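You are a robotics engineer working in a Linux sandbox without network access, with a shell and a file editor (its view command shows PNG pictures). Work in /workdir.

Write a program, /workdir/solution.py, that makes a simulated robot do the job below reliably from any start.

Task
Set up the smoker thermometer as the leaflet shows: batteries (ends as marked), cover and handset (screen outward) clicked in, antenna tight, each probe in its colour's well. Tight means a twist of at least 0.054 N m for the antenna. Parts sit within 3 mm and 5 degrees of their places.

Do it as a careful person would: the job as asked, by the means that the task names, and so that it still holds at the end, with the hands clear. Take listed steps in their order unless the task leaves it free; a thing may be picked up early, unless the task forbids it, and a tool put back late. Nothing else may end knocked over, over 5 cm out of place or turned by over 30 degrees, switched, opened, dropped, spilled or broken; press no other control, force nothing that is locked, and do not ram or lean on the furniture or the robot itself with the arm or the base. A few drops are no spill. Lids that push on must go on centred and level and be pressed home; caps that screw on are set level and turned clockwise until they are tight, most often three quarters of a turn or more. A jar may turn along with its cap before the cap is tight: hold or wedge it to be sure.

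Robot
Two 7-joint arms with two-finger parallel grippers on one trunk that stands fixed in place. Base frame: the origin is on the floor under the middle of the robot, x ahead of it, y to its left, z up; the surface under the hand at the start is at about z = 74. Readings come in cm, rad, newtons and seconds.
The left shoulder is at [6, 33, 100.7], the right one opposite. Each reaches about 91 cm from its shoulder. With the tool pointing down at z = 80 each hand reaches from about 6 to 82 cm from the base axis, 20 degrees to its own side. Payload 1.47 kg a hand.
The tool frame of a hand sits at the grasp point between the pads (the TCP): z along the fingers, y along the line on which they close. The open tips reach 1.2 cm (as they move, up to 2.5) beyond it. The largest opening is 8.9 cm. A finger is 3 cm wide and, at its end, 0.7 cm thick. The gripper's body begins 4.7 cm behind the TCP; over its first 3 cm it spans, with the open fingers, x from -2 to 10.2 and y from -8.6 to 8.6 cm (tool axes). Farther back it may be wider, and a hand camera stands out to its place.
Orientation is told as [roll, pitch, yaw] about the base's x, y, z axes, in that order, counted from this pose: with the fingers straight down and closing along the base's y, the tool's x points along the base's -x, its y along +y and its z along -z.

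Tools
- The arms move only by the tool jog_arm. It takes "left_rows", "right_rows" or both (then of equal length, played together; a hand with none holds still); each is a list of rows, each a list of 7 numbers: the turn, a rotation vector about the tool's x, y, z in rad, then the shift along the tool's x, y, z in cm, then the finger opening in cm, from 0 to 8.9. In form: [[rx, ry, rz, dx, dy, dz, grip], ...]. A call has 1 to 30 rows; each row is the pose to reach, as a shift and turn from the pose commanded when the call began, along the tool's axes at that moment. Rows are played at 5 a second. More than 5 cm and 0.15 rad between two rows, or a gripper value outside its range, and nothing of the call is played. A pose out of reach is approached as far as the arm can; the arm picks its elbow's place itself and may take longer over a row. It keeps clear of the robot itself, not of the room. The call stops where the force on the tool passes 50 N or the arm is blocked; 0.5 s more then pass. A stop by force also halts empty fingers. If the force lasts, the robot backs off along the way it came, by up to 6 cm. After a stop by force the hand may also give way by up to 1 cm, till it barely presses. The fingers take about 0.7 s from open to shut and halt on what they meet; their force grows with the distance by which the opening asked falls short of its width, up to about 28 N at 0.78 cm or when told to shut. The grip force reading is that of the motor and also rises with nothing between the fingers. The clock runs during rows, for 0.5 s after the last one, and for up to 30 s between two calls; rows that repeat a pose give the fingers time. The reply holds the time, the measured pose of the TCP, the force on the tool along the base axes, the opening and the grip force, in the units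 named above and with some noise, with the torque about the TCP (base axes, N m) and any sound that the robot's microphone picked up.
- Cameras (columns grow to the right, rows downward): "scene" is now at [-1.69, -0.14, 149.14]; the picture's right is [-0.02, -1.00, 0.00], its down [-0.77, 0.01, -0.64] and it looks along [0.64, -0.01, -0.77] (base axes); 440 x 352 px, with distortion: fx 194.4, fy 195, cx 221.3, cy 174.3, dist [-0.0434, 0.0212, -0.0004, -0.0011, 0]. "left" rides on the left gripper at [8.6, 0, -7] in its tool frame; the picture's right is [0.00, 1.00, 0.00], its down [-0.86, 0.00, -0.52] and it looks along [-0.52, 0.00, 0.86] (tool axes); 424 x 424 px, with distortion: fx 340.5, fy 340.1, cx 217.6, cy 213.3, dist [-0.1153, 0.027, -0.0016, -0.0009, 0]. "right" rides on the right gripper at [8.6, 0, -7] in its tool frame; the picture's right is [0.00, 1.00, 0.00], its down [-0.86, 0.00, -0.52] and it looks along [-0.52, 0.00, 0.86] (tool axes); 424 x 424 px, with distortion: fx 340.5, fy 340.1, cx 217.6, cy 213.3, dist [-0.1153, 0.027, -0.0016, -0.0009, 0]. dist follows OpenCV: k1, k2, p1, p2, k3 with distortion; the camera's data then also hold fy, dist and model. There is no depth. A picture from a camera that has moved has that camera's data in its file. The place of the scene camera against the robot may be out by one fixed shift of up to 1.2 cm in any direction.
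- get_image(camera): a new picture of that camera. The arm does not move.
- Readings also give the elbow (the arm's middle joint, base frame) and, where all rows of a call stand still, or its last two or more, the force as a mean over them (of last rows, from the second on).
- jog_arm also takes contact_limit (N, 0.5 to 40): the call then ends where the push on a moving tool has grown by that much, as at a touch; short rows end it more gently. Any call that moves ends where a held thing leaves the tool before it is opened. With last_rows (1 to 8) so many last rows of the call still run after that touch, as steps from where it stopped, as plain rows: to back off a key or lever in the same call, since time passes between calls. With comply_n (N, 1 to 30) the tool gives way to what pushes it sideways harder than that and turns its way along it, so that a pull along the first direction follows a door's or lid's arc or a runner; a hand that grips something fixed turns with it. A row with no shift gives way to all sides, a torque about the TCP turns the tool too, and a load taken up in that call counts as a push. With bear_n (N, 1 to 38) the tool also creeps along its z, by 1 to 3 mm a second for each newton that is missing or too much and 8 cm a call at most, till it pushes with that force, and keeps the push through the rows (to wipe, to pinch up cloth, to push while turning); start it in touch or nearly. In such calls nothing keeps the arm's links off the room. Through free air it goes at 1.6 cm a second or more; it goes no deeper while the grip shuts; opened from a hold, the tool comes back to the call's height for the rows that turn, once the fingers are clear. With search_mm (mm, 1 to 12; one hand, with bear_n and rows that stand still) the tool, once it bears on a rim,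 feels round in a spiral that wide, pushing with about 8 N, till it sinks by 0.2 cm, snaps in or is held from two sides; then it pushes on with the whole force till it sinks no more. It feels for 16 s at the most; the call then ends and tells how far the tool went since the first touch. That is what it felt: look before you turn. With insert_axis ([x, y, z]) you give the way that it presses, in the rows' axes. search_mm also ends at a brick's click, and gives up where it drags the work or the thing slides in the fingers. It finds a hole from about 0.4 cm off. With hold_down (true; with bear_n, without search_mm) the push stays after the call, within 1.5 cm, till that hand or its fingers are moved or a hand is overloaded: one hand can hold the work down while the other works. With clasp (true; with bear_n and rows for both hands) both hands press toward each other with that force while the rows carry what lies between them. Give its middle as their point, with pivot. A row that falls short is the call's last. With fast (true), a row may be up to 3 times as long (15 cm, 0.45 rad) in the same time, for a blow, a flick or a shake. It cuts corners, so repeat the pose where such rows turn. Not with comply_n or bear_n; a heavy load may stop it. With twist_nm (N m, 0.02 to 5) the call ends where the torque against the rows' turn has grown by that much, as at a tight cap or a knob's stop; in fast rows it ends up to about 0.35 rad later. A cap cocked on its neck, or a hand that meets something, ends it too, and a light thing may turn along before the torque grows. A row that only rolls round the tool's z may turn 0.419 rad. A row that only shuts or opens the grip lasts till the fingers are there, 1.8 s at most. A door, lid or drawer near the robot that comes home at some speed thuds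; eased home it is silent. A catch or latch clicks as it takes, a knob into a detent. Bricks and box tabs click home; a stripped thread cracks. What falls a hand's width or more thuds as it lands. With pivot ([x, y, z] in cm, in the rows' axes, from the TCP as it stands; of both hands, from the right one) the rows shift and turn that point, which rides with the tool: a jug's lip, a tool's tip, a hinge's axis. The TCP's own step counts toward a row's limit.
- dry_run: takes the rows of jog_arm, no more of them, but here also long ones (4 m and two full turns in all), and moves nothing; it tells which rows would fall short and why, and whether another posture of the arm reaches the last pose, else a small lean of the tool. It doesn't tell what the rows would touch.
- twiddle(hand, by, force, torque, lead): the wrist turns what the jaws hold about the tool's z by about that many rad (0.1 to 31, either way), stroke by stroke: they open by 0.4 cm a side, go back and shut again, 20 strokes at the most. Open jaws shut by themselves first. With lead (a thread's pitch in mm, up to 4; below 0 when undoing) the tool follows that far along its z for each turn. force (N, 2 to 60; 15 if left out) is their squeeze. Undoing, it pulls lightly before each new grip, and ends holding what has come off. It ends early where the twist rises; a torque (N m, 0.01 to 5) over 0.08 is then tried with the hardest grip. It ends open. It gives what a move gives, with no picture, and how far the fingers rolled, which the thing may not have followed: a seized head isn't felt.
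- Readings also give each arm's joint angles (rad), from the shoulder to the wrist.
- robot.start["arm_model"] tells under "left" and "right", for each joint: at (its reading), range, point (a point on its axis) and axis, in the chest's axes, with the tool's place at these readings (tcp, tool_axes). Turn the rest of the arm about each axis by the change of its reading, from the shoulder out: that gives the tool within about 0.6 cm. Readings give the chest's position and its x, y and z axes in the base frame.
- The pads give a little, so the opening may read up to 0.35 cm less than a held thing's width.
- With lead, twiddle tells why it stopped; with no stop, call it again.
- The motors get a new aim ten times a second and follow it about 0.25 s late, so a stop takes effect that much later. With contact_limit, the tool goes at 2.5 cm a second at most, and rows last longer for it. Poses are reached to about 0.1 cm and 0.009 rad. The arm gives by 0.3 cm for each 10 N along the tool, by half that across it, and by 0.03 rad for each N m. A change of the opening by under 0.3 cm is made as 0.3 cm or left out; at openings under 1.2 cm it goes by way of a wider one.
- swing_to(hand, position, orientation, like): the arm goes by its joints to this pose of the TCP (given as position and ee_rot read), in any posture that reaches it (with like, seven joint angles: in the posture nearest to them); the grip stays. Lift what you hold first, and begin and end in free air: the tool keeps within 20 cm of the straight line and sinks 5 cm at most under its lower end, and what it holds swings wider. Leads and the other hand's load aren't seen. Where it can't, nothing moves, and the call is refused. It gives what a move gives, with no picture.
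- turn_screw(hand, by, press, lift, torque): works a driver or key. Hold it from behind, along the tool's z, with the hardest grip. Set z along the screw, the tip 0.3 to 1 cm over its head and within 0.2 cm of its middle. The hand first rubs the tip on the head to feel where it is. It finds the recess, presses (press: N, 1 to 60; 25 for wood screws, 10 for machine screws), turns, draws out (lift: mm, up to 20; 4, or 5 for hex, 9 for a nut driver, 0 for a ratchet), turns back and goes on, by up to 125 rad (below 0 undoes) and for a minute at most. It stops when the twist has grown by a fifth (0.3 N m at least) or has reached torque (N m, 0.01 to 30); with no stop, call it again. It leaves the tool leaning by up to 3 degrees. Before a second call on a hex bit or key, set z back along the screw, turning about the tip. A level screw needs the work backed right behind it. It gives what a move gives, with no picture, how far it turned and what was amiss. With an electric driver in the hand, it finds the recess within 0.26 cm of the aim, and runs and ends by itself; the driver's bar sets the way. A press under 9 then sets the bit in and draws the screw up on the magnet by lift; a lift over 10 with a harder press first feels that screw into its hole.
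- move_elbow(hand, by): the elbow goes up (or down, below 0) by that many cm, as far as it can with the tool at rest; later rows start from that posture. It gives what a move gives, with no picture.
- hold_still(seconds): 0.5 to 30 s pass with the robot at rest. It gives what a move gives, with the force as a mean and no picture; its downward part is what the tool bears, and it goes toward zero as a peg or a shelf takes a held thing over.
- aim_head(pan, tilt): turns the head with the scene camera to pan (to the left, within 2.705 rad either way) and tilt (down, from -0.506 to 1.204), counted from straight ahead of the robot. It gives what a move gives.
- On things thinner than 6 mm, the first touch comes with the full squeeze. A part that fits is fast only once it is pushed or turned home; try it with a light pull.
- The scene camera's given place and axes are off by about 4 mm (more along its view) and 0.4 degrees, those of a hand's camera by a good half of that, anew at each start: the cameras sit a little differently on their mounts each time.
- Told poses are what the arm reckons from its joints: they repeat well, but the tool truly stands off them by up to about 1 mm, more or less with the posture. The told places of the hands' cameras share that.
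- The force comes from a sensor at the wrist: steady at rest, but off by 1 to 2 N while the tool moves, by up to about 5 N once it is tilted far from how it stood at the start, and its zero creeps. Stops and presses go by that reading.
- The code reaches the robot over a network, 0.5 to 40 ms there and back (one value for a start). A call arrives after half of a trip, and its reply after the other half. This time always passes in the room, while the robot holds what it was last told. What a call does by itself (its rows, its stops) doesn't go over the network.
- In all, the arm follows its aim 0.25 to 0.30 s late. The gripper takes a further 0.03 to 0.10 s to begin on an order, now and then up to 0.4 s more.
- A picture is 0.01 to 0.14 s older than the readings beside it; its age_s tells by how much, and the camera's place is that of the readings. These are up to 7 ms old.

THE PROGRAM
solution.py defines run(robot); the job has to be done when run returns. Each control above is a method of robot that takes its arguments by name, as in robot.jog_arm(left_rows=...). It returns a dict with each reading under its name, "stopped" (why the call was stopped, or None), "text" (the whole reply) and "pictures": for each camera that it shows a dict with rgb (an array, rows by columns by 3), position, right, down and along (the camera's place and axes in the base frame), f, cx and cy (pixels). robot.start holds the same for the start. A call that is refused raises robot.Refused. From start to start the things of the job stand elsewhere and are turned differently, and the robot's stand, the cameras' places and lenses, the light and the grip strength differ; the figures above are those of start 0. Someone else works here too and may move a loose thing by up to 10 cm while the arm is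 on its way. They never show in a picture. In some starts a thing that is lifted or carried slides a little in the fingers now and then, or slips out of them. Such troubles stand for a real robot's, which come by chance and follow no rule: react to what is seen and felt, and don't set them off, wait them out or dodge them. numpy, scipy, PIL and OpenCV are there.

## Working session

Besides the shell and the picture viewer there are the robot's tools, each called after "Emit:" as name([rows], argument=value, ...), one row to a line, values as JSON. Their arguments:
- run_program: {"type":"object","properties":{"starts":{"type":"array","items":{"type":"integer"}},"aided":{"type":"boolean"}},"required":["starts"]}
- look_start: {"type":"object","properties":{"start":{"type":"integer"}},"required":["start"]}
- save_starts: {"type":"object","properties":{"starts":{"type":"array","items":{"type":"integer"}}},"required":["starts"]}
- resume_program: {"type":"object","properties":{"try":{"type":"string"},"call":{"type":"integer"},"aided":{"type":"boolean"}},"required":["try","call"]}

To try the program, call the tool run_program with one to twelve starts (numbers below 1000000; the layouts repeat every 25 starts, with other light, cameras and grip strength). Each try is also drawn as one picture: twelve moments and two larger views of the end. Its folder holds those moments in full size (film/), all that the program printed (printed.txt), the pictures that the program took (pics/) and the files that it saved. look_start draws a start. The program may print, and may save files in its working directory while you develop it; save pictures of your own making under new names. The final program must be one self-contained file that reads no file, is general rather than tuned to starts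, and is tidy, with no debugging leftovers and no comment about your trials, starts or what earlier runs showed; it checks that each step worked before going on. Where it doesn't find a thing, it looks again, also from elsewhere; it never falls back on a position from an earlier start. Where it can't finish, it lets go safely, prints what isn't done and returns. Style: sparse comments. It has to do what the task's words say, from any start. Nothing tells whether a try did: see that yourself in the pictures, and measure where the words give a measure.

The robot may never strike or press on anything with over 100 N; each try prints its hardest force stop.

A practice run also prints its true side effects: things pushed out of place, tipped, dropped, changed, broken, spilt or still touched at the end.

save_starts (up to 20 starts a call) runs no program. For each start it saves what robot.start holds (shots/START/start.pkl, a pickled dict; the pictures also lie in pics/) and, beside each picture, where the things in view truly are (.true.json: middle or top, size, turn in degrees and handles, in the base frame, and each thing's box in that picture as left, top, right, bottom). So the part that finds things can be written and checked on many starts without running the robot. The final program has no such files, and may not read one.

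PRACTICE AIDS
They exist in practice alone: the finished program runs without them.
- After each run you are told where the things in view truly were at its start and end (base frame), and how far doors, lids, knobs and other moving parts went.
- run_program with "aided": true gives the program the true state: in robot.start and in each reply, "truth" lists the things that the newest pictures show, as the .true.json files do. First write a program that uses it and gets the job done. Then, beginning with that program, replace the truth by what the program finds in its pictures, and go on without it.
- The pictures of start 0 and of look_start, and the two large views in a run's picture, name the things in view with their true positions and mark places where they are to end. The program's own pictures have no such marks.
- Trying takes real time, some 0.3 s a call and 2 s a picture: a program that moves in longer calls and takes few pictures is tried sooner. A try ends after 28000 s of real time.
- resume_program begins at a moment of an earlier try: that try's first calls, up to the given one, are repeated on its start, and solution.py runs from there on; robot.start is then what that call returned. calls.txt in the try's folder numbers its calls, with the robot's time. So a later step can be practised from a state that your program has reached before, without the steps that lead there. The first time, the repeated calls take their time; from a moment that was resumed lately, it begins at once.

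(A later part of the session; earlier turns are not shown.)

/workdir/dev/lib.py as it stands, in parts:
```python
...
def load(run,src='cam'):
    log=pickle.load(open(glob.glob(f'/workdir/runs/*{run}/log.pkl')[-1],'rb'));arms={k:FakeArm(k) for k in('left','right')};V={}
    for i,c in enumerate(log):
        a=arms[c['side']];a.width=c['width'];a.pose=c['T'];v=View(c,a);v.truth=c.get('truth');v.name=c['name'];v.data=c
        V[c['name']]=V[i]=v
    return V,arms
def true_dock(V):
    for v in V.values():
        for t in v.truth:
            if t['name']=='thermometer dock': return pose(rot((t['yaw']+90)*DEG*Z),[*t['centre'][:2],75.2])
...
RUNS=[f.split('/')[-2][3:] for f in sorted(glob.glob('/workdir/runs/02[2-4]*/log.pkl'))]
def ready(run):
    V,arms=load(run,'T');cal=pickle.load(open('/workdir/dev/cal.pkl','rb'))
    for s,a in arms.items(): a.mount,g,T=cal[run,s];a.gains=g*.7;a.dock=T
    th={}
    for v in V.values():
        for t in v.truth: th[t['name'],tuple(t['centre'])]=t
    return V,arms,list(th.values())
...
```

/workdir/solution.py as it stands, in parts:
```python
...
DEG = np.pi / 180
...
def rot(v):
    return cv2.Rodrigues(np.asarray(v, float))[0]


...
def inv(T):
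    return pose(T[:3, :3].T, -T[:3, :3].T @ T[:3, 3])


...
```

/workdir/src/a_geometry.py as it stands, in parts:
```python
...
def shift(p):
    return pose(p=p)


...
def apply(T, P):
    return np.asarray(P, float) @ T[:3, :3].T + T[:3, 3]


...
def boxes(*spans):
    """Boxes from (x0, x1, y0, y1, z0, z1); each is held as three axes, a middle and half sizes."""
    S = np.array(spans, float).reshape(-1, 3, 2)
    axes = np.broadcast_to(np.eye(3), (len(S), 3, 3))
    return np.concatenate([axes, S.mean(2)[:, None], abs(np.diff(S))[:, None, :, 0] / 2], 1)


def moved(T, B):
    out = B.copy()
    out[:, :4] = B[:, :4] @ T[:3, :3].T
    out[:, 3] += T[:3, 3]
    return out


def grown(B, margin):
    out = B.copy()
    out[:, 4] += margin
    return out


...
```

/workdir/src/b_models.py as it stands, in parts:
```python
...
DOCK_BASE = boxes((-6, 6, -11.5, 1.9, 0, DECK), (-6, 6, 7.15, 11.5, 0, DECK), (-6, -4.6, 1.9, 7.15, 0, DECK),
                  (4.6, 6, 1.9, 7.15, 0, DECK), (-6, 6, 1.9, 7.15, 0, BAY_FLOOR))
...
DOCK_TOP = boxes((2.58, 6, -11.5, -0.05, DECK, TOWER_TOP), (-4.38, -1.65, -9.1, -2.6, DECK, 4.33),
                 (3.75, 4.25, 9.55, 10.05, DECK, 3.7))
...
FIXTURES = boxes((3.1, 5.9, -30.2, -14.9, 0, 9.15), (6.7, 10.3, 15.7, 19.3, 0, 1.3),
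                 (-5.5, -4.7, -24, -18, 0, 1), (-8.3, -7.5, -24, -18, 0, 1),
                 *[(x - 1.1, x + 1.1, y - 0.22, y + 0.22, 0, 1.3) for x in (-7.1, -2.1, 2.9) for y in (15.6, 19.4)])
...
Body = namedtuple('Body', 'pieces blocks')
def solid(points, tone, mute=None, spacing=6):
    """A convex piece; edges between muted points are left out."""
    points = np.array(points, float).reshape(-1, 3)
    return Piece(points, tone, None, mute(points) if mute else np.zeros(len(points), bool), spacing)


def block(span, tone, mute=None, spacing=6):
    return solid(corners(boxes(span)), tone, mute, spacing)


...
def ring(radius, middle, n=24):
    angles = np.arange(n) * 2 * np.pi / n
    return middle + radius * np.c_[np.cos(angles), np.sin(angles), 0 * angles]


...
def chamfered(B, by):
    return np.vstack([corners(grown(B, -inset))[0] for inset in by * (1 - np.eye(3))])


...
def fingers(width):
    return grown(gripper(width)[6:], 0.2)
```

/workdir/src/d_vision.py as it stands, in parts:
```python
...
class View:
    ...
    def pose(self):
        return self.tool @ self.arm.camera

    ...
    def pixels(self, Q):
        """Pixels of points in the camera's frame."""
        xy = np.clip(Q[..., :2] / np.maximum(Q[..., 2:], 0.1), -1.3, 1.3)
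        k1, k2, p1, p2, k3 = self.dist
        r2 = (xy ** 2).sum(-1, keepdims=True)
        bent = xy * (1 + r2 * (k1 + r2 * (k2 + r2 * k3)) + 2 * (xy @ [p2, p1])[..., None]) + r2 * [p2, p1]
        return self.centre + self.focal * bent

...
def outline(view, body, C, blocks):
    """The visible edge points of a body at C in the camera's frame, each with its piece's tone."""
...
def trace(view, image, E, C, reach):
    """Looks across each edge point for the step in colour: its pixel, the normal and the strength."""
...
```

View /workdir/v/a.png

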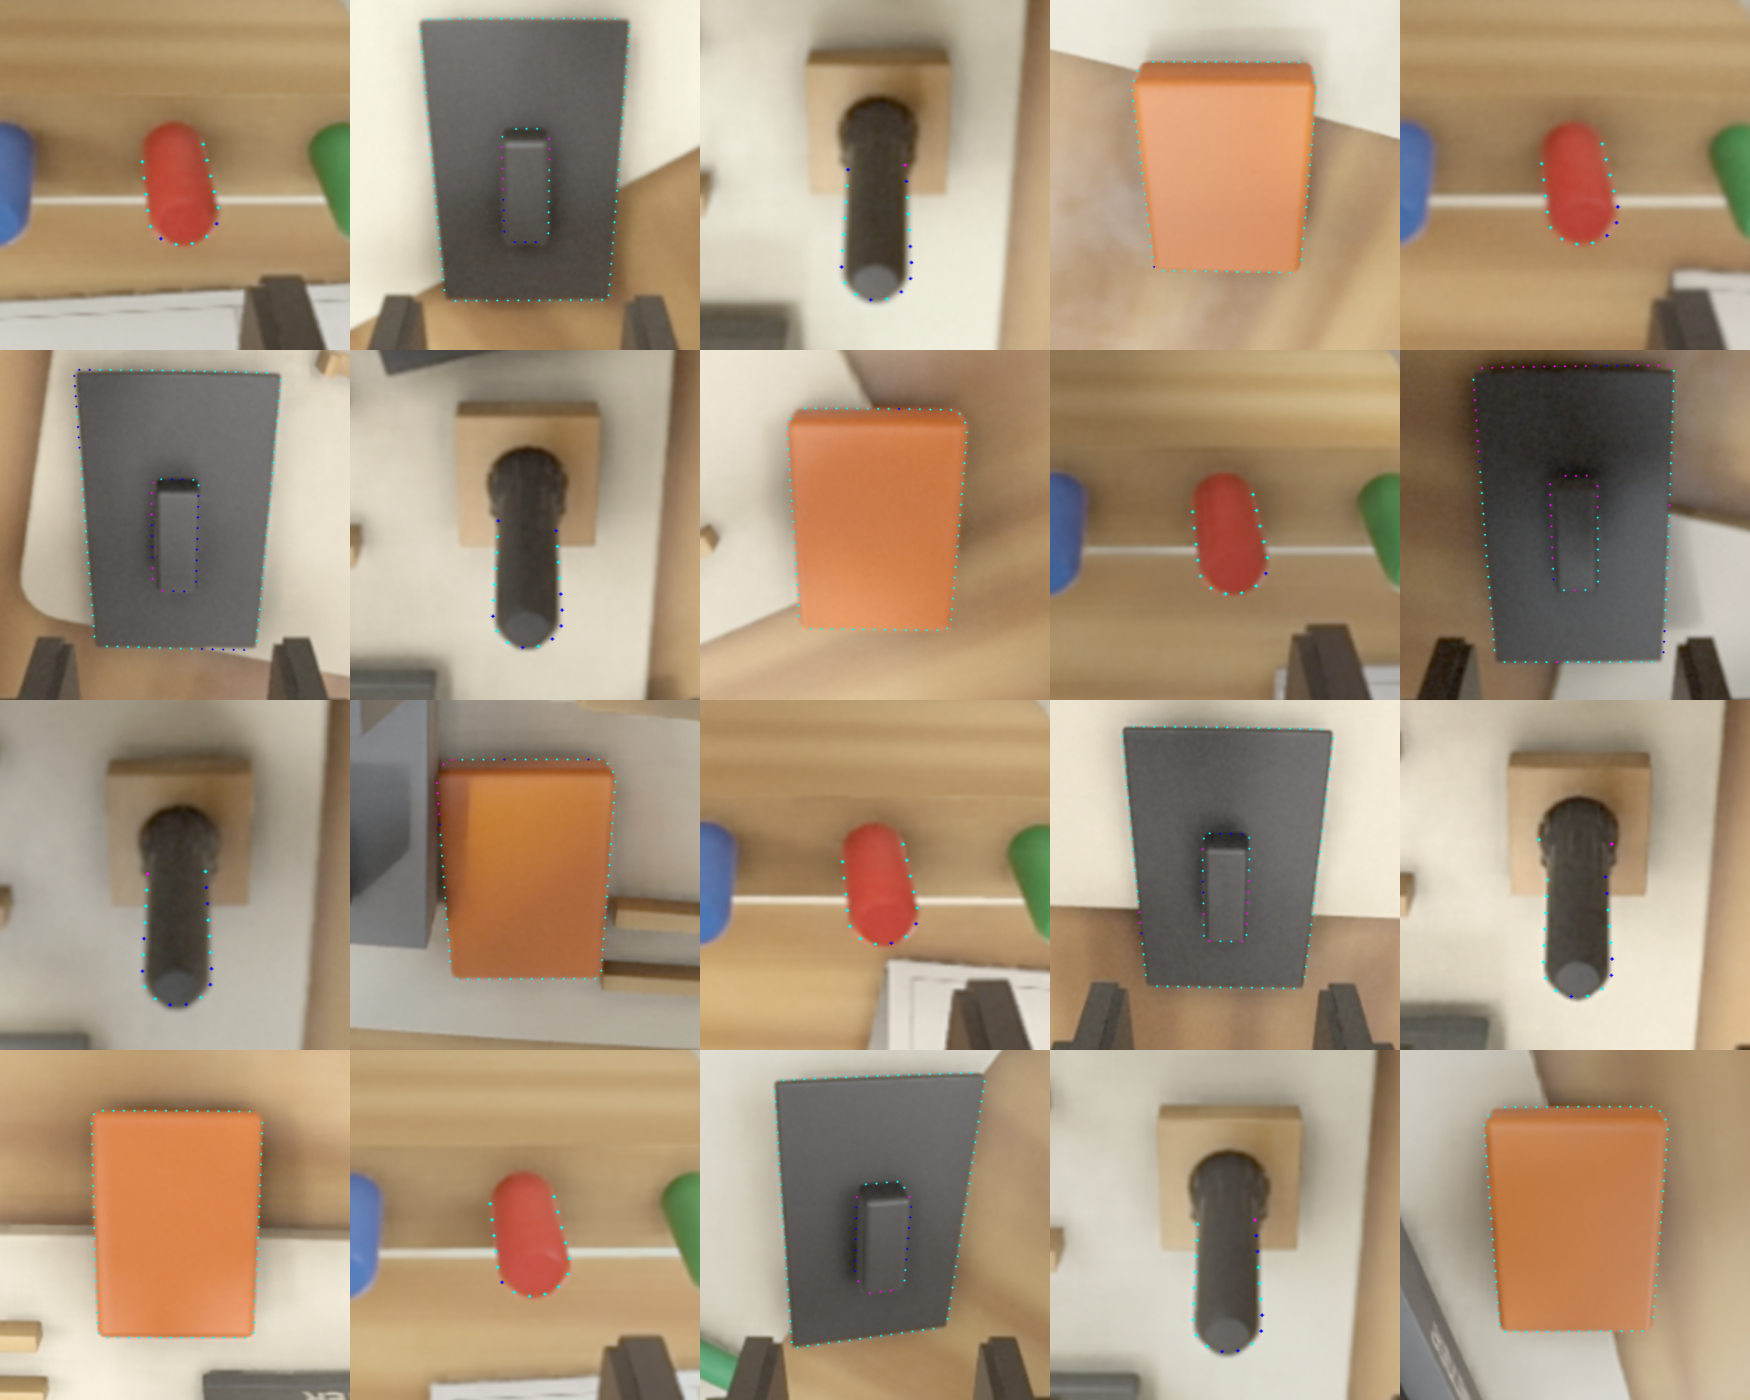

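```bash
cd /workdir && cat > dev/t8.py <<'E'
from lib import *
import scipy.optimize as so
def lathe(*rz): return np.vstack([ring(r,z*Z) for r,z in rz])
D={'antenna':[], 'probe':[], 'cover':[], 'handset':[]}
for run in RUNS[::2]:
    V,arms,th=ready(run);Dk=true_dock(V);bl=moved(Dk,np.vstack([DOCK_BASE,DOCK_TOP,grown(FIXTURES,-.1)]))
    for t in th:
        c=np.array(t['centre']);Rz=rot(t['yaw']*DEG*Z);g=lambda ns:[V[n] for n in ns.split() if n in V]
        if t['name']=='antenna': D['antenna'].append((g('antenna c0 c2 left back'),shift(c-3.9*Z),bl,'dark'))
        elif 'probe' in t['name']: D['probe'].append((g('rack right c3 c4 c5'),shift([*c[:2],75.6]),bl,t['name'].split()[0]))
        elif t['name']=='battery cover' and t['tilt']==0: D['cover'].append((g('cover left c0'),pose(Rz@rot(90*DEG*Z),c-.25*Z),bl,0))
        elif t['name']=='handset' and t['tilt']==90: D['handset'].append((g('handset right c4'),pose(Rz@rot(90*DEG*Z)@rot(90*DEG*Y),c),bl,0))
def opt(name,mk,x0,n=12):
    data=D[name][:n];x=np.array(x0,float)
    for it in range(3):
        Ts=[fit(vs,mk(x,tone),T,[.3,.3,.01,.002,.002,.03],bl,(4,2))[0] for vs,T,bl,tone in data]
        ims={id(v):v.rgb for d in data for v in d[0]}
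        def cost(x):
            e=[]
            for (vs,_,bl,tone),T in zip(data,Ts):
                b=mk(x,tone)
                for v in vs:
                    C=inv(v.pose)@T;E=outline(v,b,C,moved(inv(v.pose),np.vstack([bl,moved(v.tool,fingers(v.width))])))
                    if len(E): tg,nn,w=trace(v,ims[id(v)],E,C,3);e.append(np.where(w>0,np.minimum(np.linalg.norm(tg-v.pixels(apply(C,E[:,0])),axis=1),1.5),1.5))
            return np.concatenate(e).mean()
        for k in range(len(x)):
            ds=np.array([-2,-1,0,1,2])*(.12,.06,.03)[it];c=[cost(x+d*np.eye(len(x))[k]) for d in ds];x[k]+=ds[np.argmin(c)]
        print(name,x,round(min(c),3))
opt('antenna',lambda x,t:Body([solid(lathe((x[0],0),(x[0],x[1]),(x[2],x[1]+x[5])),t,None,3),solid(lathe((x[2],x[1]),(x[2],x[3]),(x[4],7.8)),t,None,3)],boxes()),[.9,2.,.63,7.3,.4,.3],6)
opt('probe',lambda x,t:Body([solid(lathe((x[0],8.8),(x[1],x[2]),(x[1],x[3]),(x[4],12.1)),t,None,3)],boxes()),[.5,.75,9.1,11.7,.5],16)
opt('handset',lambda x,t:Body([solid(chamfered(boxes((-x[0],x[0],-x[1],x[1],-x[2],x[2])),x[3]),'orange')],boxes()),[.9,2.8,3.9,.2])
opt('cover',lambda x,t:Body([block((-x[0],x[0],-x[1],x[1],x[2],x[3]),'dark')],boxes()),[5,3,-.15,.15])
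E
cd dev; time python t8.py
```

```text
antenna [0.9  2.24 0.63 7.18 0.4  0.54] 0.476
antenna [0.9  2.24 0.63 7.18 0.4  0.54] 0.475
antenna [0.9  2.24 0.63 7.18 0.4  0.54] 0.475
probe [ 0.62  0.75  8.98 11.7   0.5 ] 0.499
probe [ 0.5   0.75  8.98 11.7   0.5 ] 0.485
probe [ 0.44  0.75  8.98 11.67  0.53] 0.475
handset [0.9 2.8 3.9 0.2] 0.354
handset [0.9 2.8 3.9 0.2] 0.354
handset [0.87 2.8  3.9  0.2 ] 0.346
cover [ 5.    3.   -0.15  0.03] 0.455
cover [ 5.    3.   -0.15  0.03] 0.391
cover [ 5.    3.   -0.15  0.06] 0.372
real	0m14.410s
user	0m13.939s
sys	0m0.631s
```

```bash
cd /workdir && python - <<'E'
import pickle,numpy as np
d=pickle.load(open('shots/0/start.pkl','rb'));print(d['arm_model']['left']['range']);print([k for k in d])
E
grep -h -o "heard[^\"]\{0,80\}" runs/0[01]*/printed.txt | sort | uniq -c | sort -rn | head -5; grep -h -i "stop" runs/0[012]*/printed.txt | sed 's/[0-9.-]\+/N/g' | cut -c1-170 | sort | uniq -c | sort -rn | head -12; head -c 600 runs/021*/calls.txt; grep -n "heard" -A3 dev/k0.py | head -20
```

```text
[[-3.05433, 3.05433], [-2.02458, 2.05949], [-3.05433, 3.05433], [-0.05236, 3.15905], [-3.05433, 3.05433], [-1.65806, 3.10669], [-3.05433, 3.05433]]
['stopped', 'text', 'time_s', 'left_position', 'left_ee_rot', 'left_force', 'left_torque', 'left_grip_width', 'left_finger_force', 'left_joint angles', 'left_elbow', 'right_position', 'right_ee_rot', 'right_force', 'right_torque', 'right_grip_width', 'right_finger_force', 'right_joint angles', 'right_elbow', 'chest position', 'chest axes', 'head pan, tilt', 'pictures', 'arm_model']
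      5 heard: snap']
      8   [jog_arm] ['stopped in row N (left hand): the force on the tool changed']
      7   [jog_arm] ['stopped in row N (left hand): the force on the tool changed ']
      4 (N, N, N) stop [N N N] [N N N]
      4 (N, N, N) stop [ N N N] [ N N  N]
      3   [jog_arm] stopped in row N (left hand): the force on the tool changed by as much as was asked; the commanded pose now lies on the row's line, as far along as the tool g
      3   [jog_arm] ["stopped in row N (left hand): the force on the tool changed by as much as was asked; the commanded pose now lies on the row's line, as far along as the tool
      2 dict_keys(['stopped', 'text', 'taken', 'truth', 'pictures'])
      2 (N, N, N) stop [N  N   N] [N N N]
      2 (N, N, N) stop [ N N N] [N  N  N]
      2 (N, N, N) stop [ N N  N] [N  N N]
      2 (N, N, N) stop [ N  N N] [N N N]
      2 (N, N, N) stop [ N  N N] [N N  N]
1 1.0 s jog_arm
2 7.9 s swing_to
3 7.9 s get_image
4 13.7 s jog_arm
5 13.8 s get_image
6 15.3 s jog_arm
7 17.6 s jog_arm
8 17.7 s get_image
9 23.9 s swing_to
10 24.9 s jog_arm
11 29.8 s swing_to
12 29.8 s get_image
13 34.8 s swing_to
14 34.8 s get_image
15 36.4 s jog_arm
16 36.4 s get_image
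17 36.5 s get_image
18 36.5 s get_image
19 37.3 s jog_arm
20 40.0 s jog_arm
21 40.1 s get_image
22 41.8 s jog_arm
23 43.0 s jog_arm
24 44.5 s jog_arm
25 44.6 s get_image
26 47.6 s swing_to
27 48.8 s swing_to
28 50.8 s swing_to
29 56.9 s swing_to
30 58.8 s jog_arm
31 60.0 s jog_arm
32 61.8 s jog_arm
33 62.7 
```

```bash
cd /workdir && grep -n "heard\|snap" dev/k0.py | head; grep -h "stopped in row" runs/0[012]*/printed.txt | awk '{print length, $0}' | sort -rn | head -2 | cut -c1-500; grep -h -B1 -A1 "heard" runs/0[01]*/printed.txt | head -8 | cut -c1-250;  grep -h -i "twiddle" runs/0[012]*/printed.txt | head -4 | cut -c1-700; python - <<'E'
import pickle
d=pickle.load(open('/workdir/shots/0/start.pkl','rb'));print(d['text'][:400])
E
```

```text
106:    def snap(s,name=None):
115:        return s.snap(name)
341   [jog_arm] stopped in row 16 (left hand): the force on the tool changed by as much as was asked; the commanded pose now lies on the row's line, as far along as the tool got | ["stopped in row 16 (left hand): the force on the tool changed by as much as was asked; the commanded pose now lies on the row's line, as far along as the tool got"]
341   [jog_arm] stopped in row 13 (left hand): the force on the tool changed by as much as was asked; the commanded pose now lies on the row's line, as far along as the tool got | ["stopped in row 13 (left hand): the force on the tool changed by as much as was asked; the commanded pose now lies on the row's line, as far along as the tool got"]
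bear5      t 33.9 [-0.01  4.49  4.38] cmd [-0.01  4.49  4.38] rot [ 0.005 -0.002 -1.574] F [-0.2 -0.1  4. ] M [ 0.02  0.04 -0.01] w 1.4 27.5
  [jog_arm] None | ['heard: snap']
bear10     t 35.4 [-0.03  4.48  4.01] cmd [-0.03  4.48  4.01] rot [ 0.007 -0.002 -1.574] F [0.1 0.3 6. ] M [-0.01  0.07  0.  ] w 1.4 27.8
--
press      t 23.9 [2.59 4.5  5.43] cmd [2.45 4.64 4.75] rot [ 0.009 -0.009 -1.574] F [ 0.7 -1.4  7. ] M [0.05 0.04 0.03] w 0.0 22.0
  [jog_arm] ['heard: snap']
press      t 25.1 [2.53 4.5  5.  ] cmd [2.34 4.68 4.33] rot [ 0.009 -0.009 -1.574] F [ 0.7 -1.2  7.4] M [0.03 0.01 0.02] w 0.0 22.8
--
  [twiddle] ['fingers rolled: 12.008', 'strokes: 5']
twiddle    t 247.5 [ 3.73  9.92 10.26] cmd [ 3.73  9.92 10.26] rot [-0.002  0.     0.075] F [ 0.3  0.2 -0.2] M [-0.03  0.05  0.  ] w 1.95 0.0
  [twiddle] ['fingers rolled: 1.955', 'strokes: 3', 'stopped: the twist at the wrist rose to the torque asked for']
twiddle    t 304.7 [ 3.77  9.92 10.08] cmd [ 3.77  9.92 10.08] rot [0.003 0.002 0.97 ] F [-0.1 -0.1 -0.3] M [0.   0.01 0.  ] w 1.95 0.0
time_s: 0.0
left_position: [39.94, 23.45, 104.36]
left_ee_rot: [0.0, 0.0, 0.0]
left_force: [0.0, 0.0, 0.0]
left_torque: [0.0, 0.0, 0.0]
left_grip_width: 8.88
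left_finger_force: 0.0
left_joint angles: [1.162, -0.592, -0.682, 2.22, -0.365, 1.414, -2.513]
left_elbow: [3.89, 46.2, 127.31]
right_position: [45.94, -65.67, 110.01]
right_ee_rot: [0.0, 0.002, -0.002]
right_force: [0.0, 0.0, 0.0]
right_torq
```

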